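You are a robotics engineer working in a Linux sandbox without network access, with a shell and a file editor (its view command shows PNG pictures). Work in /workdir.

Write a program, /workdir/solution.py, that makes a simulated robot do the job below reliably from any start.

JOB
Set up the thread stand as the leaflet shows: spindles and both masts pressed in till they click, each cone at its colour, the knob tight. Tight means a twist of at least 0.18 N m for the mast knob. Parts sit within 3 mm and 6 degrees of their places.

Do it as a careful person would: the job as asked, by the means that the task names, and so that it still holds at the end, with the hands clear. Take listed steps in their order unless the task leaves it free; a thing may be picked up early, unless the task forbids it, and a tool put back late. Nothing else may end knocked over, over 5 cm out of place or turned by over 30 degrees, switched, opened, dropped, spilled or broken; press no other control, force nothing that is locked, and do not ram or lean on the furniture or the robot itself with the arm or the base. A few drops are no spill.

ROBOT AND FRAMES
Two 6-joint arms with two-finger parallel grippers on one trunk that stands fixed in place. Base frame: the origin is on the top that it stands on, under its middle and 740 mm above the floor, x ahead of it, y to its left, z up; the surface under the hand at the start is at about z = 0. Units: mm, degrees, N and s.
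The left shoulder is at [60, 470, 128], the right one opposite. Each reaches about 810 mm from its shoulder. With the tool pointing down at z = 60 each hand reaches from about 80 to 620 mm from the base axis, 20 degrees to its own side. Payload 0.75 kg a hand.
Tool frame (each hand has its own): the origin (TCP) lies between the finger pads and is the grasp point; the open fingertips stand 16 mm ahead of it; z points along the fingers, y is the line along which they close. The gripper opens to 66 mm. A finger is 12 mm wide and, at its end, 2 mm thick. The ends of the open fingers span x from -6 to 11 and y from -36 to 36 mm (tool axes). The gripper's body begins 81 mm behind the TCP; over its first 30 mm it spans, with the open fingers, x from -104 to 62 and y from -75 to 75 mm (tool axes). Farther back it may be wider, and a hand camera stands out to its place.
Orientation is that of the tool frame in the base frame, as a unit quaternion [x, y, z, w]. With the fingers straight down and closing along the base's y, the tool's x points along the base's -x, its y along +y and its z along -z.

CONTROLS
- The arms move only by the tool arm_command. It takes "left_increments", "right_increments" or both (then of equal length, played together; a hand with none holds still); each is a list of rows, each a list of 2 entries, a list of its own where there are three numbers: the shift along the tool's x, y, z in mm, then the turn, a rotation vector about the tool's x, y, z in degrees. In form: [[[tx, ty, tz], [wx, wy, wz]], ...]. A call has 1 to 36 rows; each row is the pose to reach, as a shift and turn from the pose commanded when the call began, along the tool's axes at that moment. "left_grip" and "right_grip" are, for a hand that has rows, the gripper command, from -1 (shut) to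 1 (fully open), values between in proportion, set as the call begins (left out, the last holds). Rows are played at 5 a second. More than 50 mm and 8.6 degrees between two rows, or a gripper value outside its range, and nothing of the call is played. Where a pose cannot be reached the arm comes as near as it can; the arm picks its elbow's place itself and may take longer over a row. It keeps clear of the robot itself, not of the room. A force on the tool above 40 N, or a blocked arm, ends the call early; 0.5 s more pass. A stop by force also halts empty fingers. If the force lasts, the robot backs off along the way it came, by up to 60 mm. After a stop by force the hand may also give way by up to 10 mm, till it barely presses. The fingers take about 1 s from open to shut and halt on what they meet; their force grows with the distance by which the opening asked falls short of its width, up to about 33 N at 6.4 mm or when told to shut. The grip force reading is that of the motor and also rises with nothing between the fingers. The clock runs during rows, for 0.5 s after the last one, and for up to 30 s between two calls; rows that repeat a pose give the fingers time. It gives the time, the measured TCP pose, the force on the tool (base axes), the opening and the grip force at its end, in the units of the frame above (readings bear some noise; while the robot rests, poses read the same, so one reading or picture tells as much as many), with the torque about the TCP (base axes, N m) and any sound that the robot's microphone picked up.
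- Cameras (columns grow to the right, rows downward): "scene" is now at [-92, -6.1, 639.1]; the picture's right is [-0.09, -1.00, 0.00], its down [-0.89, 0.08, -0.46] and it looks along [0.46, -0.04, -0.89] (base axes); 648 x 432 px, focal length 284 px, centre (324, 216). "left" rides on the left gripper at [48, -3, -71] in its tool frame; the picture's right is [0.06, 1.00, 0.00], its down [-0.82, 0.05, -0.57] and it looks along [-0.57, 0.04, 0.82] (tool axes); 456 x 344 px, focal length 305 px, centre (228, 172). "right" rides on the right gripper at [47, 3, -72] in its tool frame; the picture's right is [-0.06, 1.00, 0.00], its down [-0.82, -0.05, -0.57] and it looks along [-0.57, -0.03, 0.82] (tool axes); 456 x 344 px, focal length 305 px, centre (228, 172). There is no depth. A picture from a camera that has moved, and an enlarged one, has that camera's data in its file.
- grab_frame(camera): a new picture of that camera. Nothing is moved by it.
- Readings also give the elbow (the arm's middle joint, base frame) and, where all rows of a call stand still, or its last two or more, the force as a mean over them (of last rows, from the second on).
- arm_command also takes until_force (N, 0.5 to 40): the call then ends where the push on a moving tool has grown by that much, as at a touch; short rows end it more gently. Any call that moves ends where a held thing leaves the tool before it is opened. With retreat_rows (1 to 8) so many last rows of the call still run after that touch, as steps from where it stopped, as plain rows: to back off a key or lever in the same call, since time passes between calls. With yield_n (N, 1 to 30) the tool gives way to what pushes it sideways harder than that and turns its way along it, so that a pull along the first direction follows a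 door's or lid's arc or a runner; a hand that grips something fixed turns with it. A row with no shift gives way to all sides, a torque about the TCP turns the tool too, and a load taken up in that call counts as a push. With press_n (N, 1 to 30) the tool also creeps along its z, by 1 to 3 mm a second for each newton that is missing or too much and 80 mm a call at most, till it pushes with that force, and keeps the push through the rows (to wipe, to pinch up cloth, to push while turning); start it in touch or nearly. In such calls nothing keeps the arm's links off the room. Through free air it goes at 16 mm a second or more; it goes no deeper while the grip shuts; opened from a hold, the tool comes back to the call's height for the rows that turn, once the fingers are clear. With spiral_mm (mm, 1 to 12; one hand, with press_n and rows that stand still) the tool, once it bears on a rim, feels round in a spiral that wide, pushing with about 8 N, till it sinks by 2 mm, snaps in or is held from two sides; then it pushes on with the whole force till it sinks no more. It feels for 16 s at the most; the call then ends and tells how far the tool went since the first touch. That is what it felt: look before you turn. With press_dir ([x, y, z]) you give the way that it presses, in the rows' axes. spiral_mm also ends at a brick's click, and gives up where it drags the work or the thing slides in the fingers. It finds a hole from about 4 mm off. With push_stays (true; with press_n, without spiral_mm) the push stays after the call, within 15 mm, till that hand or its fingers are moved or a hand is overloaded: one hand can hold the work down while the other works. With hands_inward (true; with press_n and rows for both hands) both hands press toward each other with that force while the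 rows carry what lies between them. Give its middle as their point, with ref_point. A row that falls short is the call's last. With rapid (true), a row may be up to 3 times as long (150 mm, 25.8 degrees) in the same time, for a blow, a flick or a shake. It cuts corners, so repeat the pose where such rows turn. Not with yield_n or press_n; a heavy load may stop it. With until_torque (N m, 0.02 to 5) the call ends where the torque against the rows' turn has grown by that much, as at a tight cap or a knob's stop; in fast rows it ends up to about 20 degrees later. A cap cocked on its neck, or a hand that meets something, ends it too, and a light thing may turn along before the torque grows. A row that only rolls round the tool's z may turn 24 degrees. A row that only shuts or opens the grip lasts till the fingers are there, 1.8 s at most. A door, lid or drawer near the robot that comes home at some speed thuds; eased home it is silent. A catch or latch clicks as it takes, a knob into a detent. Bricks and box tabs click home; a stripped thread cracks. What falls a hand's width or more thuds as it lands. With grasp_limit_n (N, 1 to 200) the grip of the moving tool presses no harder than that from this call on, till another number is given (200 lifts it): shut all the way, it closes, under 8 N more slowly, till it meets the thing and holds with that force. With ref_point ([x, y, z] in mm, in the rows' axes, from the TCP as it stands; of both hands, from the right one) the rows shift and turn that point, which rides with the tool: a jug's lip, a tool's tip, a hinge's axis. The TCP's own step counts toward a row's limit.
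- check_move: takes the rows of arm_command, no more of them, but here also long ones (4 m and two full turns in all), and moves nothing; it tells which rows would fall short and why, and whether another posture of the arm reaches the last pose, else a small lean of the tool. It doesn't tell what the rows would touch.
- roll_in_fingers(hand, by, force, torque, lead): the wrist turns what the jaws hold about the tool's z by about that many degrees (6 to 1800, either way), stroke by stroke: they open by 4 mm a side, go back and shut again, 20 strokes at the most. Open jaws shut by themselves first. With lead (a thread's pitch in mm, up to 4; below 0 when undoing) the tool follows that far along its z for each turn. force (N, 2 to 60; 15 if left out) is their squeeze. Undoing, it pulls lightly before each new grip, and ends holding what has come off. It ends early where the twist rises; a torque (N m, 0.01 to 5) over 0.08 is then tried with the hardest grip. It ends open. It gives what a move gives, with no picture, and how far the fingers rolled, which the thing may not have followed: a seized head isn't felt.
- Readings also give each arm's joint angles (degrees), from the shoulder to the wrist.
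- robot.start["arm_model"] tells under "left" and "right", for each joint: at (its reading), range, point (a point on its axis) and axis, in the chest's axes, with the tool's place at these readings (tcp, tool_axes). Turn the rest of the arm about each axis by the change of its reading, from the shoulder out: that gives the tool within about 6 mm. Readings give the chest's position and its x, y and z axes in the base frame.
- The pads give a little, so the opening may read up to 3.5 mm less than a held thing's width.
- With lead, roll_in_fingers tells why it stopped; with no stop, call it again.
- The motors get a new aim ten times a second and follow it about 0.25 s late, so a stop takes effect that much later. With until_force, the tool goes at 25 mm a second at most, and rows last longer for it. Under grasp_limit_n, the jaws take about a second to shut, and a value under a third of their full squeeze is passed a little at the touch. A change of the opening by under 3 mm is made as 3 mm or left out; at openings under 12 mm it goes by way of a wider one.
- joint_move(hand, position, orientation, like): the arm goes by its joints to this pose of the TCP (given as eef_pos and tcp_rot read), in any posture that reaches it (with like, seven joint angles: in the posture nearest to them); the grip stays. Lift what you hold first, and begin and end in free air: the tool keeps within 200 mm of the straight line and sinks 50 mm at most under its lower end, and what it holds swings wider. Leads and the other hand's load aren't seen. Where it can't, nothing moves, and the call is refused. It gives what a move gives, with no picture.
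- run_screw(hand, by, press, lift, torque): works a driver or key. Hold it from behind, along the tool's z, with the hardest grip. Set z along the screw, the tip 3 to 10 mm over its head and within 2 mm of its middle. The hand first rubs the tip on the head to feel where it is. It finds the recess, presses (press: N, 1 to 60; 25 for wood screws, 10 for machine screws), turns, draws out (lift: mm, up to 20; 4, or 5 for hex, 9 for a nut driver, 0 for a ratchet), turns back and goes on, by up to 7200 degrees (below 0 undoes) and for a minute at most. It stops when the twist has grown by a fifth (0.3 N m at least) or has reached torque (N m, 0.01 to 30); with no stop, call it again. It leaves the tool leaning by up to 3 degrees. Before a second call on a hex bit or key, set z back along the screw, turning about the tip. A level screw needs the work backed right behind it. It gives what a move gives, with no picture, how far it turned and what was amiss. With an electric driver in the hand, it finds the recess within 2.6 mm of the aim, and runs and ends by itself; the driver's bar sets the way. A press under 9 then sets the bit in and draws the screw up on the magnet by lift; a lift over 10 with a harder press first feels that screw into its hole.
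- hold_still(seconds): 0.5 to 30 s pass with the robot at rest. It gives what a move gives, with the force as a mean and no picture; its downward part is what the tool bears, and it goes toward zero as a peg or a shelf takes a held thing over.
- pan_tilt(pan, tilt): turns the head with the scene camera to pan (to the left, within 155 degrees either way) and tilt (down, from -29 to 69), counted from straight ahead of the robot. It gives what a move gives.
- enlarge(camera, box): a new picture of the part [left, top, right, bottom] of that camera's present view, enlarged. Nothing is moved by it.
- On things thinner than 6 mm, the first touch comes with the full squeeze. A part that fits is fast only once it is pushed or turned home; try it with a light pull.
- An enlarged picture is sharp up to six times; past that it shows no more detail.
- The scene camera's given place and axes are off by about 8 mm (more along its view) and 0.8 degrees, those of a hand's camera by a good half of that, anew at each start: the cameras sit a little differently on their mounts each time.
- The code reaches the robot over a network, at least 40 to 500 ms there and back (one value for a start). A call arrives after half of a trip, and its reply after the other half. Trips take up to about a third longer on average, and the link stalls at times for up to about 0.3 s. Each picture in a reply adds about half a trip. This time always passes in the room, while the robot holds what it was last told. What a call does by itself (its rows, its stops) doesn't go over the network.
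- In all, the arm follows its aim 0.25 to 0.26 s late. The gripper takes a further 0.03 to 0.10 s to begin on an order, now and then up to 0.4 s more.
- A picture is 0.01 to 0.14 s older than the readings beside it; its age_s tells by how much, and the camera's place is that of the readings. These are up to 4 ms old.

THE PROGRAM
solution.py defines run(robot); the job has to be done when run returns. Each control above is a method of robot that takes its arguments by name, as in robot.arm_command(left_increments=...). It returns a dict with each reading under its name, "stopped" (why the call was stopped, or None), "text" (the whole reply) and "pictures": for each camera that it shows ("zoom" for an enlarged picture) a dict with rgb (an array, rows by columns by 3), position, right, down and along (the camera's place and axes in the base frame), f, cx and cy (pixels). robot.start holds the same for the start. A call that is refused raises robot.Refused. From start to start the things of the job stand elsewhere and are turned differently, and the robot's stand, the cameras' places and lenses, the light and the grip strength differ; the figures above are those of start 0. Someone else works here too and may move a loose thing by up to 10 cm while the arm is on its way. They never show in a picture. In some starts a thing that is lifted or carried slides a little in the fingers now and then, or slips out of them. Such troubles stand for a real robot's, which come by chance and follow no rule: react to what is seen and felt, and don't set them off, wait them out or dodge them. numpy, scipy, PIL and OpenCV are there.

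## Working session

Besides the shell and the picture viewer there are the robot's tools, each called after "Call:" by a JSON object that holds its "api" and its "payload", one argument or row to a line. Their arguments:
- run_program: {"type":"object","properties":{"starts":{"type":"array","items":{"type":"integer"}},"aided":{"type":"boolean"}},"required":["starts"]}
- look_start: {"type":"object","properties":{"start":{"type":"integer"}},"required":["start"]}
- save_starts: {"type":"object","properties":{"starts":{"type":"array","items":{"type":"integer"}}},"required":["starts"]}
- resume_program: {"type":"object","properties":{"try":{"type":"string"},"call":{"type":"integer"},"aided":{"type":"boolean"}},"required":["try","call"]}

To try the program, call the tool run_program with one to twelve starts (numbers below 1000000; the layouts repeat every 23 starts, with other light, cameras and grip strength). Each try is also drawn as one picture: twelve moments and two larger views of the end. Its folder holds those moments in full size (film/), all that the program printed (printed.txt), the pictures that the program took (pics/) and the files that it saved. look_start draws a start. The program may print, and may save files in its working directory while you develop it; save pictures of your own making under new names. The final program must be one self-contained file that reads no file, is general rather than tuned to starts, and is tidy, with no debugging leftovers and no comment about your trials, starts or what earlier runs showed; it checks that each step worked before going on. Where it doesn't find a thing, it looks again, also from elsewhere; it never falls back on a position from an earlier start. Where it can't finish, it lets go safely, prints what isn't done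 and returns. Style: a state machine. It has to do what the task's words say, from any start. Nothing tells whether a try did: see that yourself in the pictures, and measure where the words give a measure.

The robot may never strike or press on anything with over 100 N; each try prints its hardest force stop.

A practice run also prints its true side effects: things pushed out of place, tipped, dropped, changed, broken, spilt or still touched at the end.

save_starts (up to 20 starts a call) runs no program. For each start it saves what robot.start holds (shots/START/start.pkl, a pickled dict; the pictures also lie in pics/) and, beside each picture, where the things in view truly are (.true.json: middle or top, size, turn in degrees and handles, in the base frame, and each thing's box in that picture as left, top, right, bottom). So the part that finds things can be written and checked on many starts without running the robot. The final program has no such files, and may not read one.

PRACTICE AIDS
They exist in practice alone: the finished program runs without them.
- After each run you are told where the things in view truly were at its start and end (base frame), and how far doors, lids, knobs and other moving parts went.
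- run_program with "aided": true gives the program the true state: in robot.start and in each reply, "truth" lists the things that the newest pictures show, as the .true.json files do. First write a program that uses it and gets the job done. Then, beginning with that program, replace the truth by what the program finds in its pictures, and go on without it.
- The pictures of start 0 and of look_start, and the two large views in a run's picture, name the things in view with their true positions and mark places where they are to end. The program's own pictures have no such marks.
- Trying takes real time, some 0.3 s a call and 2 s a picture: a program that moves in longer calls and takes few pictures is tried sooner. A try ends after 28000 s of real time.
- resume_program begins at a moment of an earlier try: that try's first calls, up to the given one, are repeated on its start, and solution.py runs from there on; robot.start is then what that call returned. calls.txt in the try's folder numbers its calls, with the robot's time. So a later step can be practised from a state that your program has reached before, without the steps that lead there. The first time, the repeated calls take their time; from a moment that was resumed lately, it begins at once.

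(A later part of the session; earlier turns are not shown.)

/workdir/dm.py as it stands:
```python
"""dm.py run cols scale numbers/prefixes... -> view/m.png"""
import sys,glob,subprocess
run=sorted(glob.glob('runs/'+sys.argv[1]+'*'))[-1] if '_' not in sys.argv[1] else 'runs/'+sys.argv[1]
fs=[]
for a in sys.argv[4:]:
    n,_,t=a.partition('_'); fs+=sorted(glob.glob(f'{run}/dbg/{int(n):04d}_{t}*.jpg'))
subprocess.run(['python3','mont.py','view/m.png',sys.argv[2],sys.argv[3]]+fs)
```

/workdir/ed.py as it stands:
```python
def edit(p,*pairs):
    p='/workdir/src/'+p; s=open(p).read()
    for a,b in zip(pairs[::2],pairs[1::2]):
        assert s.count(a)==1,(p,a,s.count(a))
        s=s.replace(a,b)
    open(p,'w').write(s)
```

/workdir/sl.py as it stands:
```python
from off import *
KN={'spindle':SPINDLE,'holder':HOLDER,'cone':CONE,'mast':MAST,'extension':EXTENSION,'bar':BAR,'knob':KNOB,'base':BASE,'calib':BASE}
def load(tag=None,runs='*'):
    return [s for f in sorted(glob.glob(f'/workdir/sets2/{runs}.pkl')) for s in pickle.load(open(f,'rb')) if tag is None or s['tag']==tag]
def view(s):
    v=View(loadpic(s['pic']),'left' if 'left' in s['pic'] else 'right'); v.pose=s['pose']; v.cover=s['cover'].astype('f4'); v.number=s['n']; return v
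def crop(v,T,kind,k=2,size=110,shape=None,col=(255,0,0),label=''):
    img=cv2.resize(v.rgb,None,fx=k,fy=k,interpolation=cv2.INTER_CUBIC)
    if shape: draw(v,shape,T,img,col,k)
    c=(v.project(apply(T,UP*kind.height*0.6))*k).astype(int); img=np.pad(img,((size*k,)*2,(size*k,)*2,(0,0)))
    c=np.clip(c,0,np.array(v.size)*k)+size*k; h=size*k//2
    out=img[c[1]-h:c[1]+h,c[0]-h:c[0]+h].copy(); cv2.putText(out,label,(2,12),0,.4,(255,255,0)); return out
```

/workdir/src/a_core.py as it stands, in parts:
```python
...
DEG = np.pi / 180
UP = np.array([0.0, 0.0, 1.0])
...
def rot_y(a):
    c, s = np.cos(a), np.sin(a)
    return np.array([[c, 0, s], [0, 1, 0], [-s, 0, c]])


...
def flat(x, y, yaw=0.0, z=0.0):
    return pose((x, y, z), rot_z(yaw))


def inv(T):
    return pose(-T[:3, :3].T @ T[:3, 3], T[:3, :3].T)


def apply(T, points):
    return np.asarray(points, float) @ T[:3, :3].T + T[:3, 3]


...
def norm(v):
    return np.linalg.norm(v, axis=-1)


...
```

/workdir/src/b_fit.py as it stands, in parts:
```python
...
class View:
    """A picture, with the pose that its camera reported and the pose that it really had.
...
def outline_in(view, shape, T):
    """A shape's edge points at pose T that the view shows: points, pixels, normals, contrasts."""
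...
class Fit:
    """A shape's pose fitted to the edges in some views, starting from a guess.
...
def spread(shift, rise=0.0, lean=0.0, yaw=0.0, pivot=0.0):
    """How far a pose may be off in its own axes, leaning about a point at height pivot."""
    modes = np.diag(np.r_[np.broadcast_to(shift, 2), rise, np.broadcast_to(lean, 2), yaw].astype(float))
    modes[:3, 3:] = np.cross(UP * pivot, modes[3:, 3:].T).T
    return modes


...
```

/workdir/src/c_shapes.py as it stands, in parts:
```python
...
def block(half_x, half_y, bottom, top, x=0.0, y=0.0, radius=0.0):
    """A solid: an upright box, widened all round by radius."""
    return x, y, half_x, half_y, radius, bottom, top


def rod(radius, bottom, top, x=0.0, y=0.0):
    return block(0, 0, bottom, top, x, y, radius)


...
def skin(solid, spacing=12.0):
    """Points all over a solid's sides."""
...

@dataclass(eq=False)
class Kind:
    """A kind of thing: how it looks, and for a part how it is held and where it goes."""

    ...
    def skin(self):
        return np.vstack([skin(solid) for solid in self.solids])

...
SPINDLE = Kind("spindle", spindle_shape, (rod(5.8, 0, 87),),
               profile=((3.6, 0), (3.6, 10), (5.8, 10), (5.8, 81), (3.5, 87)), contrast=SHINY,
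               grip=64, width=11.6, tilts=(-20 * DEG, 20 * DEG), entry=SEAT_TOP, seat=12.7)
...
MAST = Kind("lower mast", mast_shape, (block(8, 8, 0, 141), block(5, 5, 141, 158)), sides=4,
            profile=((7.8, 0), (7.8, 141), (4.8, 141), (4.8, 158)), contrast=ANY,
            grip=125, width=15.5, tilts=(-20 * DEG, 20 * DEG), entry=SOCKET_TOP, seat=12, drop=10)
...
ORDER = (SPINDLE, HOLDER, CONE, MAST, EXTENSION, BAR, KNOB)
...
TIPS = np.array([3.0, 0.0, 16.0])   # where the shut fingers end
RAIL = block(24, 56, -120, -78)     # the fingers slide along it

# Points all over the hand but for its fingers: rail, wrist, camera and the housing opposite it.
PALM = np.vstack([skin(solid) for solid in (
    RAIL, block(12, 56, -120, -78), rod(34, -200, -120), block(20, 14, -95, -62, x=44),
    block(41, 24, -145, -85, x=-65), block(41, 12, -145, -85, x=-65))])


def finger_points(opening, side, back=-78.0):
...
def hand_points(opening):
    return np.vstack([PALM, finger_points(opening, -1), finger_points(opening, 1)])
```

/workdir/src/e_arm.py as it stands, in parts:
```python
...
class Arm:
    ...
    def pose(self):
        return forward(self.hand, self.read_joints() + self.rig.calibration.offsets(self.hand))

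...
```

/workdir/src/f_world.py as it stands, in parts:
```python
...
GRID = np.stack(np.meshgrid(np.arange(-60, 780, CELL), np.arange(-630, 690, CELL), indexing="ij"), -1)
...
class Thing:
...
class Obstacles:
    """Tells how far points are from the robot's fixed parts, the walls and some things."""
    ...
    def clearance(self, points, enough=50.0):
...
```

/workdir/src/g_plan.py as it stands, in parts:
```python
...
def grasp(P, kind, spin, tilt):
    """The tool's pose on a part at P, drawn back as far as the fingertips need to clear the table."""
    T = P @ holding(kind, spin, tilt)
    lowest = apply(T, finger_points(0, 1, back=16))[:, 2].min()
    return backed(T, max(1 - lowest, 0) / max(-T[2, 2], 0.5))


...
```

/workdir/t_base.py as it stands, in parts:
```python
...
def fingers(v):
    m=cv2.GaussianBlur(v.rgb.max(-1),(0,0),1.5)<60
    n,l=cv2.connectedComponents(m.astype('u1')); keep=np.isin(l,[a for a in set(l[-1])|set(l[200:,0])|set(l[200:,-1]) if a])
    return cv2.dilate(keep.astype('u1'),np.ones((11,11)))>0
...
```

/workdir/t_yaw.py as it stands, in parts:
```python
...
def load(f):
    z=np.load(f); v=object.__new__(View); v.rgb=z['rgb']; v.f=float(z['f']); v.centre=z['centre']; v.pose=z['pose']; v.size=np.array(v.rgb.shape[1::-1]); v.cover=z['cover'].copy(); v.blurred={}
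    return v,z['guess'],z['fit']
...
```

```bash
cd /workdir && cp final_070.py solution.py; grep -n "^pick\|^calibration" runs/071_start205/log.txt | cut -c1-220; n=$(grep -n "^pick spindle" runs/071_start205/log.txt | sed -n 4p | cut -d: -f1); sed -n "$((n-1)),$((n+62))p" runs/071_start205/log.txt | cut -c1-170; grep "held_spindle\|SETBACK\|spindle q" runs/071_start205/log.txt | cut -c1-150
```

```text
32:calibration [0.6 2.8 2.3 3.9 2.9 2.6 3.2 2.1 1.8 1.6 2.  1.4 1.7 2.6 2.1 2.1 1.4] [341.51  19.53  -1.65] [ 0.08  0.24  0.05  0.85  0.38 -2.17] [ 0.13  0.06  0.06 -0.12 -0.95 -3.01] [ 0.35  0.34 -5.47] [ 4.52 -1.37  3.
86:calibration [0.9 2.3 2.5 4.2 3.2 2.9 2.7 2.1 2.6 1.7 1.8 1.5 1.9 2.8 2.3 1.9 1.6 0.8 3.3 2.4 2.8 1.7 2.1 3.2] [ 324.88 -113.51   -1.74] [-0.    0.25  0.05  0.88  0.4  -2.22] [ 0.18  0.06  0.09 -0.13 -0.92 -2.95] [ 0.0
99:pick spindle [ 590.56 -134.26   15.  ] lean 0 to -145.0 [349.27  29.42  12.7 ] lean 0 right tilt 20 20 cost 2.1
133:pick spindle [ 570.45 -166.51   15.  ] lean 0 to -60.0 [334.98 -54.37  12.7 ] lean 0 right tilt 20 20 cost 0.7
168:pick spindle [ 550.34 -198.75   15.  ] lean 0 to 60.0 [ 314.74 -172.96   12.7 ] lean 0 right tilt 10 10 cost 1.0
202:pick spindle [ 530.23 -230.99   15.  ] lean 0 to 145.0 [ 300.37 -256.49   12.7 ] lean 0 right tilt 0 0 cost 1.3
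== #177 pick t=340
pick spindle [ 530.23 -230.99   15.  ] lean 0 to 145.0 [ 300.37 -256.49   12.7 ] lean 0 right tilt 0 0 cost 1.3
   #179 spindle q=0.82 n=38 d [-4.3  4.2  0.1  0.  -0.  -0. ] at [ 524.3 -232.4   15.1]
      glide [-0.24 -0.24  1.01] [-0.  -0.2  0.2] z 97.1 [1.1, 0.6, 0.8]
   #181 spindle q=0.58 n=17 d [-4.2  2.7 -0.   0.1  0.  -0. ] at [ 519.9 -234.6   15.1]
      glide [-0.24  0.94 -0.16] [ 0.   0.3 -0.2] z 92.1 [5.9, 3.7, 0.5]
      glide [-0.77  0.05  0.62] [ 0.1 -0.1  0.2] z 88.1 [0.3, -0.8, -0.8]
      opening 0 10.8 32.9
      held [ 0.84  0.25 -1.25  0.18  0.09 -0.25]
      glide [ 1.31  0.53 -1.37] [-0.1  0.4 -0.1] z 124.3 [-0.6, -0.3, -3.3]
== #185 place t=353
   #188 held_spindle q=0.61 n=28 d [0.1 0.3 4.  0.  0.6 0. ] at [ 300.2 -254.6   50.5]
   #188 base q=0.92 n=51 d [ 0.3 -0.2  0.   0.   0.   0.1] at [ 324.5 -113.8    0. ]
      glide [ 0.09 -0.28 -1.85] [-0.   0.1 -0.2] z 102.5 [0.2, 0.3, 0.6]
      glide [ 0.15 -0.06  0.92] [ 0.   0.  -0.2] z 96.5 [-0.9, 0.0, 10.0]
      glide [0.55 0.3  3.89] [ 0.3 -0.2 -0.2] z 93.4 [-1.2, -0.6, 18.0]
      glide [0.03 1.59 4.  ] [ 0.2 -0.3  0.2] z 93.3 [-2.8, 1.6, 17.7]
      glide [ 0.84 -0.58  4.02] [ 0.1 -0.4  0.2] z 93.3 [-2.1, -1.0, 15.4]
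      glide [-0.73  0.59  3.92] [ 0.2 -0.4  0.1] z 93.3 [-2.4, -0.8, 18.3]
      glide [1.51 1.29 4.03] [ 0.4 -0.5 -0.1] z 93.2 [-0.3, 0.2, 18.0]
      glide [-0.26 -0.78 -0.62] [-0.2  0.2 -0.1] z 117.5 [-0.2, 0.0, -2.4]
   #197 held_spindle q=0.71 n=30 d [-0.7  0.4 -0.3 -0.   0.5 -0. ] at [ 300.7 -255.7   46.3]
   #197 base q=0.94 n=52 d [-0.3 -0.1  0.   0.   0.   0.1] at [ 324.4 -113.5    0. ]
      glide [0.95 0.83 1.14] [ 0.3 -0.   0.1] z 102.8 [-0.1, -0.7, 1.7]
      glide [-0.24 -0.83  0.38] [-0.3 -0.3  0.1] z 96.8 [0.3, 1.5, 10.9]
      glide [ 0.56 -0.34  3.83] [-0.2 -0.6  0.2] z 93.2 [-1.5, -0.3, 18.8]
      glide [-1.42  0.12  3.95] [-0.  -0.6  0.1] z 93.0 [-3.3, -0.3, 19.4]
      glide [-0.91 -1.47  4.12] [-0.  -0.6  0.1] z 93.0 [-4.9, -4.2, 9.9]
      glide [-0.13 -0.52  3.78] [ 0.  -0.7  0.2] z 93.1 [-2.4, -2.9, 5.7]
      glide [1.33 0.19 3.9 ] [ 0.2 -0.7  0.2] z 92.9 [1.2, 1.7, 17.3]
      glide [1.43 1.76 4.05] [ 0.3 -0.6  0.2] z 92.8 [0.6, 1.4, 15.7]
      glide [0.5  2.44 3.94] [ 0.6 -0.6  0.2] z 92.8 [0.6, 3.5, 16.0]
      glide [-0.97  2.24  3.88] [ 0.6 -0.6  0.2] z 92.7 [-1.3, 3.3, 17.7]
      glide [-0.64 -1.83 -1.03] [-0.4 -0.2  0.1] z 117.8 [0.2, -0.3, -3.8]
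   #209 held_spindle q=0.69 n=29 d [-0.2  0.1 -0.3  0.1  0.2  0. ] at [ 300.7 -257.3   45.9]
   #209 base q=0.96 n=53 d [ 0.1 -0.2  0.   0.   0.   0. ] at [ 324.2 -113.7    0. ]
      glide [-0.21 -0.33  0.29] [ 0.2 -0.1 -0.1] z 103.1 [0.7, 0.6, 1.0]
      glide [0.02 1.07 0.02] [-0.  -0.1 -0.1] z 97.1 [0.5, 0.4, 0.2]
      glide [0.94 2.49 6.33] [ 0.4 -0.4  0.5] z 90.2 [-2.2, 0.7, 21.3]
      glide [0.6  2.45 3.93] [ 0.5 -0.3  0.3] z 92.5 [-2.6, -1.4, 14.4]
      glide [0.55 2.11 4.11] [ 0.5 -0.4  0.3] z 92.4 [-6.1, -3.2, 8.5]
      glide [1.45 2.13 3.74] [ 0.3 -0.5  0.4] z 92.5 [-0.6, 0.2, 14.5]
      glide [2.21 2.73 3.68] [ 0.5 -0.2  0.1] z 92.3 [1.4, 2.5, 14.5]
      glide [2.4  1.73 4.06] [ 0.6 -0.2  0.2] z 91.9 [3.3, 3.9, 1.7]
      glide [0.36 2.99 6.12] [ 0.8 -0.9 -0.1] z 89.0 [-2.2, 2.5, 24.4]
      glide [2.26 1.75 3.65] [ 0.5 -0.9  0. ] z 91.1 [1.9, 2.7, 15.0]
      glide [1.68 2.32 3.58] [ 0.5 -0.7  0. ] z 90.8 [1.8, 2.9, 18.2]
      glide [0.44 2.08 4.27] [ 0.6 -0.9  0. ] z 90.4 [2.9, 3.3, 19.0]
      glide [-0.62  1.13  3.75] [ 0.5 -0.8  0.2] z 90.6 [-3.3, 0.2, 13.1]
      glide [-0.94  0.06  3.94] [ 0.4 -0.6  0.1] z 90.4 [-5.1, -3.1, 14.5]
      glide [-0.35 -1.    3.94] [ 0.2 -0.4  0. ] z 90.3 [-5.6, -3.8, 13.4]
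      glide [-1.71 -2.02 -3.5 ] [-0.5  0.3  0. ] z 118.1 [0.3, 0.3, -1.7]
   #226 held_spindle q=0.67 n=29 d [-0.1 -0.2  2.  -0.1  0.8  0. ] at [ 301.3 -259.6   45.7]
   #226 base q=0.98 n=53 d [-0.  -0.2  0.   0.   0.   0.1] at [ 324.1 -113.6    0. ]
      glide [ 0.17  0.68 -0.5 ] [-0.2 -0.1  0.1] z 101.2 [0.0, 0.0, 1.3]
      glide [-0.38  0.45  0.55] [ 0.1 -0.  -0.1] z 95.2 [-0.2, 1.0, 1.1]
      glide [0.09 1.05 5.01] [ 0.3 -0.1 -0.1] z 88.7 [-2.8, 1.0, 19.3]
      glide [0.05 1.02 3.99] [ 0.3 -0.1 -0.1] z 89.7 [-2.8, -0.2, 17.6]
      glide [-0.4   2.1   3.97] [ 0.4 -0.  -0.1] z 89.7 [-1.7, 1.4, 17.8]
      glide [0.2  0.02 4.01] [ 0.2 -0.2 -0. ] z 89.7 [-1.7, -0.6, 16.5]
      glide [-1.56  0.8   4.04] [ 0.2 -0.3 -0.1] z 89.7 [-1.7, 0.1, 16.1]
      glide [0.83 1.65 3.97] [ 0.2 -0.3 -0. ] z 89.7 [-0.7, 2.1, 16.1]
      glide [ 0.72 -1.11 -0.08] [-0.1  0.2 -0.2] z 116.2 [0.3, -0.7, -2.9]
   #236 held_spindle q=0.71 n=31 d [ 0.1  0.2 -0.3 -0.  -0.3 -0. ] at [ 301.  -256.6   46.8]
   #89 spindle q=0.68 n=33 d [-5.   4.   0.2  0.1  0.  -0. ] at [ 584.5 -136.4   15.2]
   #91 spindle q=0.57 n=25 d [-0.2  0.3  0.2  0.1 -0.  -0. ] at [ 584.3 -136.4   15.4]
   #99 held_spindle q=0.54 n=29 d [-0.   0.1 -0.5 -0.1 -0.2 -0. ] at [347.4  29.6  48.1]
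   #109 placed_spindle q=0.53 n=31 d [ 1.5 -0.1  0.4  0.1 -0.1  0. ] at [350.7  29.9  13.1]
   #120 spindle q=0.78 n=35 d [-5.6  4.4  0.4  0.1  0.  -0. ] at [ 563.8 -168.9   15.4]
   #122 spindle q=0.66 n=29 d [-0.5  0.3  0.4  0.   0.   0. ] at [ 563.3 -169.2   15.8]
   #128 held_spindle q=0.80 n=36 d [-0.2 -0.4  0.1 -0.4 -0.1 -0. ] at [334.2 -52.   48.6]
   #139 placed_spindle q=0.60 n=37 d [-0.3  0.7  1.7  0.2  0.2  0. ] at [334.9 -53.9  14.4]
   #150 spindle q=0.79 n=48 d [-6.4  1.4  0.3 -0.   0.  -0. ] at [ 544.  -200.5   15.3]
   #152 spindle q=0.66 n=37 d [-0.7  0.3  0.2  0.  -0.   0. ] at [ 543.3 -200.6   15.5]
   #158 held_spindle q=0.85 n=40 d [-0.4 -0.3  0.  -0.1  0.3 -0. ] at [ 314.  -173.2   46.6]
   #166 placed_spindle q=0.75 n=44 d [-0.1  0.2  1.2 -0.3  0.4  0. ] at [ 314.7 -172.5   13.9]
   #179 spindle q=0.82 n=38 d [-4.3  4.2  0.1  0.  -0.  -0. ] at [ 524.3 -232.4   15.1]
   #181 spindle q=0.58 n=17 d [-4.2  2.7 -0.   0.1  0.  -0. ] at [ 519.9 -234.6   15.1]
   #188 held_spindle q=0.61 n=28 d [0.1 0.3 4.  0.  0.6 0. ] at [ 300.2 -254.6   50.5]
   #197 held_spindle q=0.71 n=30 d [-0.7  0.4 -0.3 -0.   0.5 -0. ] at [ 300.7 -255.7   46.3]
   #209 held_spindle q=0.69 n=29 d [-0.2  0.1 -0.3  0.1  0.2  0. ] at [ 300.7 -257.3   45.9]
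   #226 held_spindle q=0.67 n=29 d [-0.1 -0.2  2.  -0.1  0.8  0. ] at [ 301.3 -259.6   45.7]
   #236 held_spindle q=0.71 n=31 d [ 0.1  0.2 -0.3 -0.  -0.3 -0. ] at [ 301.  -256.6   46.8]
SETBACK place the spindle does not go into its place
   #258 held_spindle q=0.65 n=28 d [ 0.8  0.2  0.1  0.5 -0.8 -0. ] at [ 301.1 -258.1   46.1]
   #274 held_spindle q=0.65 n=29 d [-1.  -0.2  1.4  0.1 -0.  -0. ] at [ 299.8 -254.3   48.5]
   #284 held_spindle q=0.48 n=22 d [-0.5  0.2 -0.3 -0.2  0.3 -0. ] at [ 300.3 -254.4   47.5]
   #297 held_spindle q=0.40 n=18 d [-0.1 -0.1 -0.3  0.1 -0.3 -0. ] at [ 301.3 -254.9   47.8]
   #315 held_spindle q=0.15 n=7 d [ 0.1  0.  -0.1 -0.1 -0.2 -0. ] at [ 306.7 -254.2   48.2]
SETBACK place the spindle does not go into its place
   #335 held_spindle q=0.30 n=14 d [-0.  -0.  -3.5  0.3 -0.3  0. ] at [ 300.3 -256.3   43.6]
   #351 placed_spindle q=0.00 n=0 d [ 0.2 -0.1  0.   0.   0.  -0. ] at [ 300.9 -256.9   12.7]
   #353 placed_spindle q=0.14 n=8 d [ 0.2 -3.2 -0.4  0.  -0.3  0. ] at [ 297.6 -256.5   12.3]
   #355 placed_spindle q=0.14 n=8 d [ 2.2  1.3 -0.2  0.3  0.1  0. ] at [ 301.7 -259.2   12.5]
SETBACK inspect the spindle is not in its place
```

```bash
cd /workdir && python3 dm.py 071_start205 3 1.0 152 179 181 158_held 188_held 226_held; sed -n '/^def best_spin/,/^@dataclass/p' src/g_plan.py | head -5; cat t_plan.py | head -40; ls *.pkl; grep -h "spindle q" runs/0[456]*/log.txt | grep -v "held_\|placed_\|examine" | awk '{print $4}' | sed 's/n=//' | sort -n | uniq -c | head -14
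```

```text
def best_spin(hand, kind, P, tilt, rise, obstacles, extra=None):
    """The best way round to hold a part at P, open, back off and be higher by rise; (cost, spin)."""
    best = (np.inf, None)
    if norm(P[:2, 3] - SHOULDER[hand][:2]) > 605 + 200 * abs(np.sin(tilt)):
        return best
from t_col import *
import off,time,sys
off.LOG=open('/dev/null','w')
def world_of(s):
    if s in S: v=mosaic(s)
    else: v=View(start(s)['pictures']['scene'],'scene'); v=View({**start(s)['pictures']['scene'],'rgb':cv2.resize(v.rgb,None,fx=3,fy=3,interpolation=cv2.INTER_CUBIC),'f':v.f*3,'cx':972,'cy':648},'scene')
    w=World()
    tr=truth(s);P=lambda t:flat(*t['centre'][:2],t['yaw']*DEG)
    by=lambda n:[t for t in tr if t['name'].endswith(n)]
    w.base=Thing(BASE,P(by('base')[0])@pose((0,3.5,0)),'white'); w.rack=Thing(RACK,P(by('lower mast')[0])@pose((-77,0,0)),'wood'); w.slots=list(RACK_SLOTS)
    w.bare=v.shows('table',level(0))[1];w.find_walls(v);w.find_loose(v)
    if s not in S: w.bare|=(GRID[...,0]>380)&(GRID[...,0]<730)&(GRID[...,1]<0)&(GRID[...,1]>-540)&v.shows('black',level(0))[1]
    old=w.loose;cols=list(SEATS);w.loose=[t for t in old if t.kind is KNOB]
    for k in (HOLDER,BAR,EXTENSION): w.loose+=[Thing(k,P(t),'black') for t in by(k.name)]
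    cones=by('overlock cone')
    for t in old:
        if t.kind is CONE and cones:
            c=min(cones,key=lambda c:gap(P(c),t.pose));cones.remove(c);cols.remove(t.colour);w.loose.append(Thing(CONE,P(c),t.colour))
    w.loose+=[Thing(CONE,P(c),k) for c,k in zip(cones,cols)]
    if s not in S:
        w.wall_distance=np.maximum(w.wall_distance,0)
    return w
def picture(w,move=None,extra=()):
    img=np.dstack([w.bare*120,w.bare*160,w.bare*120]).astype('u1');img[w.wall_distance==0]=(255,255,255)
    if move and move.poses: img[move.swept()]=(200,200,120); img[footprint(move.end,BASE.solids,0)]=(0,120,255)
    for th in w.things():
        m=footprint(th.pose,th.kind.solids,0)
        if th.kind is BASE: m=m&(distance_to(~m)<5)
        img[m]=(255,0,0) if move and th in move.in_the_way else (40,40,40)
    for k,T in extra: img[footprint(T,k.solids,0)]=(255,0,255)
    return np.ascontiguousarray(img[::-1,::-1][30:,15:-15])
if __name__=='__main__':
    if not os.path.exists('worlds.pkl'):
        W={}
        for s in range(23):
            w=world_of(s);W[s]=(w.bare,w.wall_distance,[(t.kind.name,t.pose,t.colour) for t in [w.base,w.rack]+w.loose])
        pickle.dump(W,open('worlds.pkl','wb'))
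def load(s):
    bare,wall,th=pickle.load(open('worlds.pkl','rb'))[s];K={k.name:k for k in ORDER+(BASE,RACK)};w=World();w.bare,w.wall_distance=bare,wall
    th=[Thing(K[n],T,c) for n,T,c in th];w.base,w.rack,w.loose,w.slots=th[0],th[1],th[2:],list(RACK_SLOTS);return w
cal.pkl
cal2.pkl
mounts.pkl
pnp.pkl
pnp2.pkl
worlds.pkl
worlds_old.pkl
      2 0
      1 9
      1 14
      1 15
      1 16
      1 17
      1 21
      1 22
      2 23
      2 24
      2 25
      3 27
      4 28
      5 29
```

View /workdir/view/m.png

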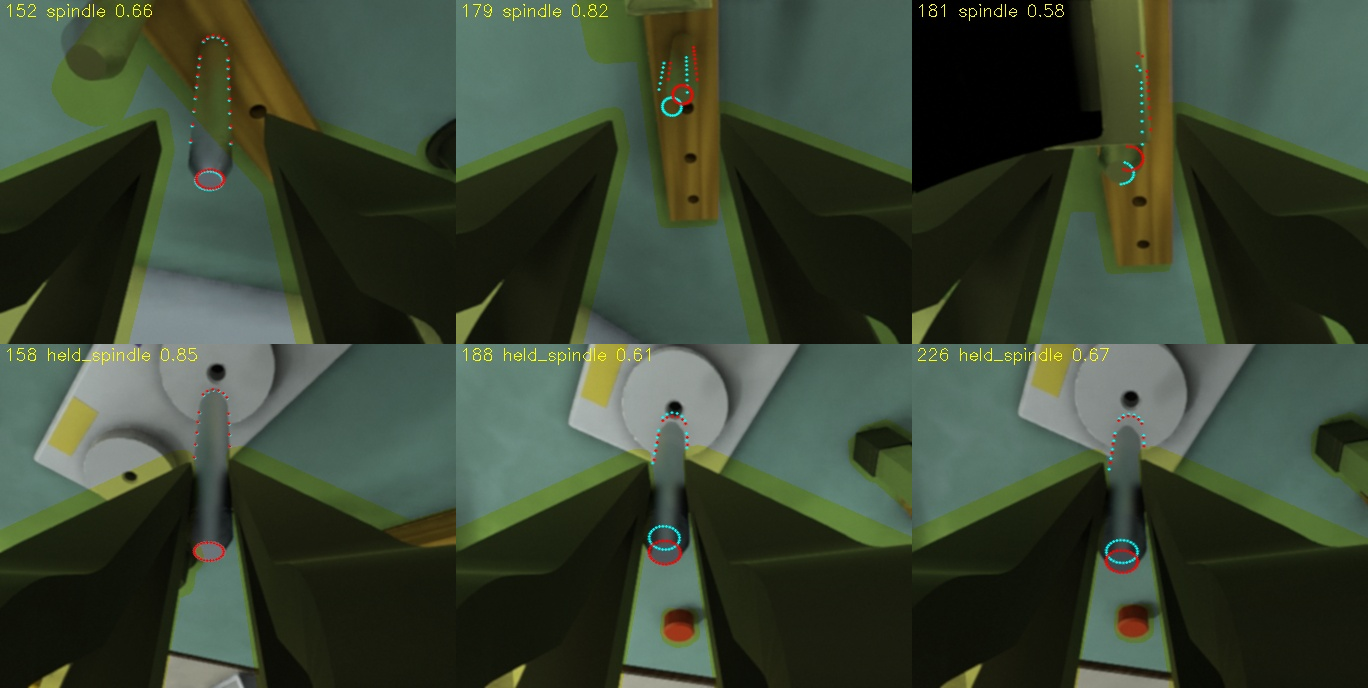

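```bash
cd /workdir && cat off.py && cat t_sim.py | head -60 && cat t_held2.py | head -50
```

```text
"""offline: load the program's modules"""
import glob as _g
from tl import scatter,loadpic,save,pickle,glob,json,os
__name__='offline'
for _f in sorted(_g.glob('/workdir/src/[a-z]_*.py')): exec(compile(open(_f).read(),_f,'exec'))
def draw(v,shape,T,img=None,col=(255,0,0),k=1):
    img=cv2.resize(v.rgb,None,fx=k,fy=k,interpolation=cv2.INTER_CUBIC) if img is None else img
    for p in outline_in(v,shape,T)[1]*k: cv2.circle(img,(int((p[0]-.5)*16),int((p[1]-.5)*16)),13,col,-1,cv2.LINE_AA,4)
    return img
def start(s): return pickle.load(open(f'/workdir/shots/{s}/start.pkl','rb'))
def truth(s): return json.load(open(f'/workdir/shots/{s}/pics/000_scene.true.json'))['things']

def dbgview(run,name,f=None):
    """the View of dbg/<name>.npz, with its raw picture"""
    d=np.load(glob.glob(f'/workdir/runs/{run}/dbg/{name}*.npz')[0]); best=None
    for j in glob.glob(f'/workdir/runs/{run}/pics/*_[lr]*.json'):
        p=json.load(open(j)); e=np.linalg.norm(np.array(p['position'])-d['pose'][:3,3])
        if e<60:
            img=cv2.imread(glob.glob(f'/workdir/runs/{run}/dbg/{name}*.jpg')[0]); raw=cv2.imread(j.replace('.json','.png'))
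            e=np.median(np.abs(img[...,1].astype(int)-raw[...,1]))+np.abs(img[...,1].astype(int)-raw[...,1]).mean()
            if best is None or e<best[0]: best=(e,j)
    v=View(loadpic(best[1].replace('.json','.png')),'left' if 'left' in best[1] else 'right'); v.pose=d['pose']
    return v,d
from t_plan import *
import traceback
def sim(s,verbose=False):
    w=load(s);at=dict(PARK);out=[];t0=time.time();worst=0
    def go(hand,T,opening,obs,load=None):
        other='left' if hand=='right' else 'right'
        if at[other] is not PARK[other]: find_route(other,at[other],PARK[other],50,w.obstacles());at[other]=PARK[other]
        r=find_route(hand,at[hand],T,opening,obs,load);n=length([at[hand]]+r);at[hand]=T
        if n>1500: out.append(f'[long {n:.0f}]')
    def do(c):
        th=c.thing;k=th.kind;G=th.pose@holding(k,c.pick_spin,c.tilt)
        go(c.hand,backed(G,stand_off(k)),wide_for(k),w.obstacles())
        at[c.hand]=shifted(G,UP*c.rise_at_pick());H=holding(k,0,c.tilt);D=c.goal@holding(k,c.place_spin,c.tilt)
        go(c.hand,shifted(D,UP*c.rise_at_goal()),k.width,w.obstacles(th),apply(inv(H),k.skin))
        at[c.hand]=backed(D,stand_off(k)-8)
        if th.slot: w.slots.remove(th.slot);th.slot=None
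        else: w.loose.remove(th)
        th.pose=c.goal;th.seat=c.seat;(w.loose if c.seat is None else w.fitted).append(th)
        if c.seat is None or c.cost>2.5 or k in (CONE,KNOB): out.append(f"{'>' if c.seat is None else ''}{k.name.split()[-1][:3]}{c.hand[0].upper()}{c.tilt/DEG:.0f}"+(f'({c.cost:.1f})' if c.cost>2.5 else ''))
        if c.seat is not None and k in CLICK_IN:
            h,T=plan_press(apply(th.pose,UP*k.height),w.obstacles(th),c.hand);go(h,shifted(T,UP*14),0,w.obstacles())
            if h!='right' or T[2,2]>-.999: out.append(f'p{h[0]}{np.arccos(-T[2,2])/DEG:.0f}')
    try:
        m=plan_move(w)
        for th in m.in_the_way: do(plan_set_aside(w,th,m.end,m.swept()))
        for p in m.pulls:
            go(p.hand,backed(p.poses[0]@p.grip,45),66,w.obstacles());old=footprint(w.base.pose,BASE.solids,15);w.move_base(p.poses[-1]);at[p.hand]=backed(p.poses[-1]@p.grip,30);w.bare|=old;out.append('pull'+p.hand[0])
        n=0
        while (k:=due(w)) and n<23:
            n+=1;things=[t for t in w.racked()+w.loose if t.kind is k]
            if not things: out.append('missing '+k.name);break
            c=plan_fitting(w,things);w.bare|=footprint(c.thing.pose,c.thing.kind.solids,10);do(c)
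    except Setback as e: out.append('FAIL '+str(e))
    except Exception: traceback.print_exc()
    print(s,'%.0fs'%(time.time()-t0),*out,flush=True);return w
if __name__=='__main__':
    for s in map(int,sys.argv[1:]): sim(s)
import sys,time
from sl import *
def npzview(f):
    d=np.load(f); v=View({'rgb':d['rgb'],'f':float(d['f']),'cx':d['centre'][0],'cy':d['centre'][1],'position':d['pose'][:3,3],'right':d['pose'][:3,0],'down':d['pose'][:3,1],'along':d['pose'][:3,2]},'right')
    v.cover=d['cover'].copy(); return v,d
def fit_held(view, kind, before, down):
    def fit_from(x, z, slack):
        guess = before @ pose((x, 0, z + kind.grip), rot_y(0.4 * DEG * x)) @ pose(-UP * kind.grip)
        pitch = 4 * DEG if kind is BAR else (0.8 + 0.8 * slack) * DEG
        loose = spread((slack, 0.6), slack, (0.7 * DEG, pitch), 0.01 * bool(kind.sides), kind.grip)
        fit = Fit([view], kind.shape, guess, loose, reaches=(8,5,3,3))
        x, _, z = apply(inv(before) @ fit.pose, UP * kind.grip) - UP * kind.grip
        fit.quality -= 0.25 * abs(x) / kind.width + 0.015 * max(z, 0)
        return fit
    fit = fit_from(0, 0, 0.9)
    if fit.quality < .82:
        across = int(kind.width / 13)
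        slides = itertools.product(4.5 * np.arange(-across, across + 1), np.arange(6.5, -down, -2.5))
        slid = max((fit_from(x, z, 1.5) for x, z in slides), key=lambda fit: fit.quality)
        fit = slid if slid.quality > fit.quality + .1 else fit
    return fit
if __name__ in('offline','__main__') and sys.argv[0].endswith('t_held2.py'):
  for tag in sys.argv[1:]:
    kind=KN[tag]; n=0; big=[]
    for f in sorted(glob.glob(f'runs/0[34]*/dbg/*_held_{tag}.npz')):
        if 'rgb' not in np.load(f): continue
        v,d=npzview(f); n+=1
        a=fit_held(v,kind,d['guess'],min(.3*kind.height+3,24))
        if a.quality>=.82 and abs((inv(d['guess'])@a.pose)[2,3])<2: continue
        b=fit_held(v,kind,d['guess'],min(kind.height-kind.grip+4,34))
        za,zb=[(inv(d['guess'])@x.pose)[2,3] for x in (a,b)]
        if abs(za-zb)>1 or za<-8 or a.quality<.55: print(tag,f[5:30],'old %.1f q%.2f new %.1f q%.2f'%(za,a.quality,zb,b.quality),'<<<'*int(abs(za-zb)>1))
    print(tag,n)
```

```bash
cd /workdir && cat > t_cam.py <<'E'
from off import *
import off,glob,collections
off.LOG=None
d=np.load('runs/071_start205/dbg/0181_spindle.npz')
print('camera at second look',d['pose'][:3,3].round(1),'(mast top: 502,-268,162)')
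mast=Thing(MAST,flat(502,-268,-122*DEG,4)); ob=Obstacles([mast],np.full(GRID.shape[:2],500.))
for h in range(15,106,15):
    T=grasp(flat(523,-234,0,15),SPINDLE,h*DEG,0)
    print(h,'clearance %.1f'%ob.clearance(apply(T,hand_points(32))),'mast top in tool frame',apply(inv(T),(502,-268,162)).round(0))
print(len(PALM),len(hand_points(32)))
def view_of(d):
    R=d['pose']; v=View({'rgb':d['rgb'],'f':float(d['f']),'right':R[:3,0],'down':R[:3,1],'along':R[:3,2],'position':R[:3,3],'cx':d['centre'][0],'cy':d['centre'][1]},'right'); v.cover=d['cover']; return v
K={k.name.split()[-1]:k for k in ORDER}; counts=collections.defaultdict(list)
for f in sorted(glob.glob('runs/0[67]*/dbg/*.npz')+glob.glob('runs/05[36]*/dbg/*.npz')):
    tag=f.split('/')[-1][5:-4]
    if tag in K:
        d=np.load(f); counts[tag].append((len(outline_in(view_of(d),K[tag].shape,d['guess'])[0]),f[5:17]+'/'+f.split('/')[-1][:4]))
for k,c in counts.items(): c.sort(); print(k,len(c),'median',c[len(c)//2][0],c[:5])
E
python3 t_cam.py
```

```text
camera at second look [ 494.4 -266.2  165. ] (mast top: 502,-268,162)
15 clearance 0.0 mast top in tool frame [ 32. -27. -74.]
30 clearance 0.6 mast top in tool frame [ 38. -19. -74.]
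45 clearance 0.0 mast top in tool frame [ 41.  -9. -74.]
60 clearance 6.9 mast top in tool frame [ 42.   1. -74.]
75 clearance 0.0 mast top in tool frame [ 41.  11. -74.]
90 clearance 0.8 mast top in tool frame [ 36.  21. -74.]
105 clearance 0.0 mast top in tool frame [ 30.  29. -74.]
481 671
bar 122 median 126 [(76, '064_start182/0586'), (78, '064_start180/0463'), (80, '056_start168/0503'), (82, '053_start157/0486'), (84, '053_start157/0484')]
holder 314 median 55 [(46, '056_start175/0253'), (47, '053_start159/0286'), (47, '056_start173/0217'), (47, '056_start175/0058'), (47, '056_start175/0255')]
spindle 302 median 50 [(0, '064_start182/0222'), (21, '053_start159/0179'), (23, '071_start205/0181'), (36, '064_start182/0163'), (37, '064_start182/0137')]
cone 346 median 93 [(55, '056_start173/0407'), (58, '064_start181/0407'), (71, '056_start173/0318'), (72, '053_start162/0356'), (72, '064_start180/0314')]
mast 72 median 68 [(67, '056_start175/0435'), (68, '053_start152/0430'), (68, '053_start152/0432'), (68, '053_start153/0411'), (68, '053_start153/0413')]
extension 82 median 68 [(0, '056_start170/0438'), (0, '056_start170/0455'), (49, '056_start170/0472'), (51, '056_start173/0460'), (51, '056_start175/0469')]
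knob 114 median 63 [(57, '053_start157/0506'), (57, '053_start160/0514'), (57, '064_start183/0495'), (57, '064_start187/0496'), (58, '053_start152/0513')]
```

```bash
cd /workdir && (time python3 t_sim.py $(seq 0 22) > sim_old.txt 2>&1) 2>&1 | grep real && python3 - <<'E'
from ed import edit
edit('c_shapes.py', '''RAIL = block(24, 56, -120, -78)     # the fingers slide along it

# Points all over the hand but for its fingers: rail, wrist, camera and the housing opposite it.
PALM = np.vstack([skin(solid) for solid in (
    RAIL, block(12, 56, -120, -78), rod(34, -200, -120), block(20, 14, -95, -62, x=44),
    block(41, 24, -145, -85, x=-65), block(41, 12, -145, -85, x=-65))])
''', '''RAIL = block(24, 56, -120, -78)     # the fingers slide along it
CAMERA = block(20, 14, -95, -62, x=44)
HOUSING = block(41, 24, -145, -85, x=-65)
WRIST = rod(34, -200, -120)

# Points all over the hand but for its fingers.
PALM = np.vstack([skin(WRIST)] + [points(box) for box in (RAIL, CAMERA, HOUSING) for points in (skin, lid)])
''', '''@dataclass(eq=False)
class Kind:
''', '''def lid(box, spacing=10.0):
    """Points all over a box's top, too close together for a thin rod to pass between them."""
    x, y, half_x, half_y, _, _, top = box
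    xs, ys = (np.linspace(-h, h, int(2 * h / spacing) + 2) for h in (half_x, half_y))
    return np.array([(x + u, y + v, top) for u in xs for v in ys])


@dataclass(eq=False)
class Kind:
''')
E
python3 t_cam.py | head -9; (time python3 t_sim.py $(seq 0 22) > sim_new.txt 2>&1) 2>&1 | grep real; diff <(cut -d' ' -f1,3- sim_old.txt) <(cut -d' ' -f1,3- sim_new.txt); grep -c . sim_new.txt; grep -i "fail\|error\|missing" sim_new.txt | cut -c1-200
```

```text
real	2m44.174s
camera at second look [ 494.4 -266.2  165. ] (mast top: 502,-268,162)
15 clearance 0.0 mast top in tool frame [ 32. -27. -74.]
30 clearance 0.5 mast top in tool frame [ 38. -19. -74.]
45 clearance 0.0 mast top in tool frame [ 41.  -9. -74.]
60 clearance 0.0 mast top in tool frame [ 42.   1. -74.]
75 clearance 0.0 mast top in tool frame [ 41.  11. -74.]
90 clearance 0.8 mast top in tool frame [ 36.  21. -74.]
105 clearance 0.0 mast top in tool frame [ 30.  29. -74.]
485 675
real	2m36.313s
23
5 6s pullr pr10 >conL-15 conL40 conL20 conL10 conR0 pr10 missing knob
12 7s pullr pr10 >conL-40(2.7) conL30 conL-15 conL0 conR-15 pr10 missing knob
15 6s >barR0 pullr pullr pr10 conL-40 conL20 conL10 conL0 pr10 missing knob
17 6s pullr pulll pr10 >conL10 conL40(3.1) conL20 conL0 conR0 missing knob
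```

```bash
cd /workdir && cat > t_held3.py <<'E'
from off import *
import off,glob
off.LOG=None
def view_of(d):
    R=d['pose']; v=View({'rgb':d['rgb'],'f':float(d['f']),'right':R[:3,0],'down':R[:3,1],'along':R[:3,2],'position':R[:3,3],'cx':d['centre'][0],'cy':d['centre'][1]},'right'); v.cover=d['cover']; return v
def held(view,kind,before,xs):
    def fit_from(x, z, slack):
        guess = before @ pose((x, 0, z + kind.grip), rot_y(0.4 * DEG * x)) @ pose(-UP * kind.grip)
        loose = spread((slack, 0.6), slack, (0.7 * DEG, (0.8 + 0.8 * slack) * DEG), 0.01 * bool(kind.sides), kind.grip)
        fit = Fit([view], kind.shape, guess, loose, reaches=(8, 5, 3, 3))
        x, _, z = apply(inv(before) @ fit.pose, UP * kind.grip) - UP * kind.grip
        fit.quality -= 0.25 * abs(x) / kind.width + 0.015 * max(z, 0); fit.xz=(x,z)
        return fit
    fit=fit_from(0,0,.9); slid=fit
    if fit.quality<.82:
        slid=max((fit_from(x,z,1.5) for x in xs for z in np.arange(6.5,-27,-2.5)),key=lambda f:f.quality)
    return (slid if slid.quality>fit.quality+.1 else fit),slid
n=0
for f in sorted(glob.glob('runs/0[567]*/dbg/*_held_spindle.npz')):
    d=np.load(f); v=view_of(d); n+=1
    a,_=held(v,SPINDLE,d['guess'],[0]); b,s=held(v,SPINDLE,d['guess'],[-4.5,0,4.5])
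    if norm(np.subtract(a.xz,b.xz))>.5 or '071' in f[:9] and int(f.split('/')[-1][:4]) in range(185,240): print(f[5:26],'old %.1f %.1f q%.2f'%(*a.xz,a.quality),'new %.1f %.1f q%.2f'%(*b.xz,b.quality),'best slid %.1f %.1f q%.2f'%(*s.xz,s.quality))
print(n)
E
python3 t_held3.py
```

```text
053_start157/dbg/0171 old -0.2 -1.4 q0.50 new -3.9 1.7 q0.58 best slid -3.9 1.7 q0.58
053_start160/dbg/0166 old 0.1 0.2 q0.65 new -3.8 3.7 q0.81 best slid -3.8 3.7 q0.81
054_start1/dbg/0194_h old -0.2 -0.0 q0.49 new -3.2 2.7 q0.62 best slid -3.2 2.7 q0.62
056_start168/dbg/0145 old 0.4 0.4 q0.38 new -3.9 4.1 q0.53 best slid -3.9 4.1 q0.53
064_start179/dbg/0205 old -0.0 0.1 q0.40 new -4.0 3.3 q0.72 best slid -4.0 3.3 q0.72
064_start179/dbg/0235 old 0.1 0.2 q0.38 new -3.6 3.7 q0.66 best slid -3.6 3.7 q0.66
064_start179/dbg/0264 old -0.1 -0.1 q0.40 new -4.3 3.2 q0.77 best slid -4.3 3.2 q0.77
064_start185/dbg/0246 old 0.1 0.0 q0.30 new -3.7 2.2 q0.63 best slid -3.7 2.2 q0.63
071_start205/dbg/0188 old 0.7 4.0 q0.61 new 3.2 1.0 q0.73 best slid 3.2 1.0 q0.73
071_start205/dbg/0197 old -0.2 -0.3 q0.71 new -0.2 -0.3 q0.71 best slid 0.6 -1.3 q0.77
071_start205/dbg/0209 old 0.0 -0.3 q0.69 new 0.0 -0.3 q0.69 best slid 0.5 -0.9 q0.70
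071_start205/dbg/0226 old 0.8 2.0 q0.67 new 0.8 2.0 q0.67 best slid 0.8 2.0 q0.67
071_start205/dbg/0236 old -0.1 -0.3 q0.71 new -0.1 -0.3 q0.71 best slid 0.3 -0.8 q0.70
071_start205/dbg/0315 old -0.1 -0.1 q0.15 new -5.4 -4.3 q0.28 best slid -5.4 -4.3 q0.28
222
```

```bash
cd /workdir && ls && wc -l src/*.py && grep -n "def sight_part" -A48 src/h_job.py
```

```text
build.py
cal.pkl
cal2.pkl
dm.py
e1.py
ed.py
exp
final_065.py
final_070.py
geo.py
h0.txt
h9.txt
log.txt
mk2.py
mk_set.py
mont.py
mounts.pkl
off.py
ov.py
pics
pnp.pkl
pnp2.pkl
runs
sb.py
sets
sets2
shots
sim_a.txt
sim_b.txt
sim_new.txt
sim_old.txt
sl.py
solution.py
src
src_bak10
src_bak11
src_bak12
src_bak13
src_bak14
src_bak15
src_bak16
src_bak17
src_bak7
src_bak8
src_bak9
start0
t1.py
t2.py
t_base.py
t_c.py
t_cal.py
t_cal2.py
t_cam.py
t_chg.py
t_chk.py
t_chk2.py
t_chk3.py
t_chk4.py
t_chk5.py
t_chk6.py
t_col.py
t_cone.py
t_drops.py
t_edge.py
t_edge2.py
t_fall.py
t_fall2.py
t_fin.py
t_free.py
t_fric.py
t_geo.py
t_geo2.py
t_grip.py
t_h2.py
t_h3.py
t_h4.py
t_h5.py
t_held.py
t_held2.py
t_held3.py
t_hit.py
t_hole.py
t_hunt.py
t_id.py
t_kin.py
t_lean.py
t_list.py
t_near.py
t_off.py
t_ov.py
t_plan.py
t_res.py
t_rev.py
t_route.py
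t_sight.py
t_sim.py
t_st.py
t_stack.py
t_stack2.py
t_sur.py
t_top.py
t_tr.py
t_tr2.py
t_tr3.py
t_tr4.py
t_tr5.py
t_tr6.py
t_up.py
t_upq.py
t_wall.py
t_why.py
t_wr.py
t_yaw.py
t_z.py
tl.py
u1.txt
u2.txt
unused.py
view
worlds.pkl
worlds_old.pkl
   196 src/a_core.py
   305 src/b_fit.py
   287 src/c_shapes.py
    81 src/d_rig.py
   243 src/e_arm.py
   410 src/f_world.py
   586 src/g_plan.py
   616 src/h_job.py
    36 src/i_dev.py
    15 src/kin0.py
    77 src/v0.py
    39 src/xlib.py
  2891 total
562:    def sight_part(self, arm, thing, at, span):
563-        """The pose of a part that stands within span of at, as the hand's camera sees it."""
564-        if not is_upright(at):
565-            return at
566-        kind, view = thing.kind, self.look(arm, thing)
567-        yaw = span * {BAR: 0.004, MAST: 0.005, EXTENSION: 0.025}.get(kind, 0)
568-        loose = spread(3, kind.width / 12, 0.3 * DEG, yaw, kind.grip)
569-        fit = locate(view, kind.shape, at, (span, span, 0, 0, 0, yaw), loose)
570-        note(kind.name.split()[-1], view, kind.shape, at, fit)  #DEV
571-        if kind is KNOB and fit.quality > 0.3 and has_hole(view, fit.pose @ UPTURNED):
572-            thing.pose, self.carry = fit.pose @ UPTURNED, None
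573-            raise Setback("the knob is upside down")
574-        if fit.quality < (0.42 if span > 4 else 0.3):
575-            raise Setback(f"the {thing} is not where it was")
576-        return levelled(kind, fit.pose)
577-
578-    def is_in_place(self, view, thing):
579-        """Whether a part is seen on the stand. One high on the mast also tells where to aim the next."""
580-        kind = thing.kind
581-        fit = locate(view, kind.shape, thing.pose, (3, 3, 0, 0, 0, 0), spread(2, 2, DEG, 0.03 * bool(kind.sides)))
582-        note("placed_" + kind.name.split()[-1], view, kind.shape, thing.pose, fit)  #DEV
583-        error = (fit.pose - thing.pose)[:3, 3]
584-        is_there = fit.quality > 0.42 and abs(error[2]) < (8 if kind is KNOB else 4)
585-        if is_there and kind in (EXTENSION, BAR):
586-            self.world.move_base(shifted(self.world.base.pose, error * (1, 1, 0)))
587-        return is_there
588-
589-    def sight_held(self, arm, view):
590-        """Finds how the part sits in the fingers: as before, or slid along them."""
591-        kind, before = self.carry.thing.kind, arm.pose() @ self.held
592-
593-        def fit_from(x, z, slack):
594-            guess = before @ pose((x, 0, z + kind.grip), rot_y(0.4 * DEG * x)) @ pose(-UP * kind.grip)
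595-            pitch = 4 * DEG if kind is BAR else (0.8 + 0.8 * slack) * DEG
596-            loose = spread((slack, 0.6), slack, (0.7 * DEG, pitch), 0.01 * bool(kind.sides), kind.grip)
597-            fit = Fit([view], kind.shape, guess, loose, reaches=(8, 5, 3, 3))
598-            x, _, z = apply(inv(before) @ fit.pose, UP * kind.grip) - UP * kind.grip
599-            fit.quality -= 0.25 * abs(x) / kind.width + 0.015 * max(z, 0)   # it is likelier to have slid down
600-            return fit
601-        fit = fit_from(0, 0, 0.9)
602-        if fit.quality < 0.82:
603-            across, down = int(kind.width / 13), min(kind.height - kind.grip + 4, 34)
604-            slides = itertools.product(4.5 * np.arange(-across, across + 1), np.arange(6.5, -down, -2.5))
605-            slid = max((fit_from(x, z, 1.5) for x, z in slides), key=lambda fit: fit.quality)
606-            fit = slid if slid.quality > fit.quality + 0.1 else fit
607-        note("held_" + kind.name.split()[-1], view, kind.shape, before, fit)  #DEV
608-        if fit.quality > 0.42:
609-            self.held = inv(arm.pose()) @ fit.pose
610-        view.hide(apply(arm.pose() @ self.held, kind.skin))
```

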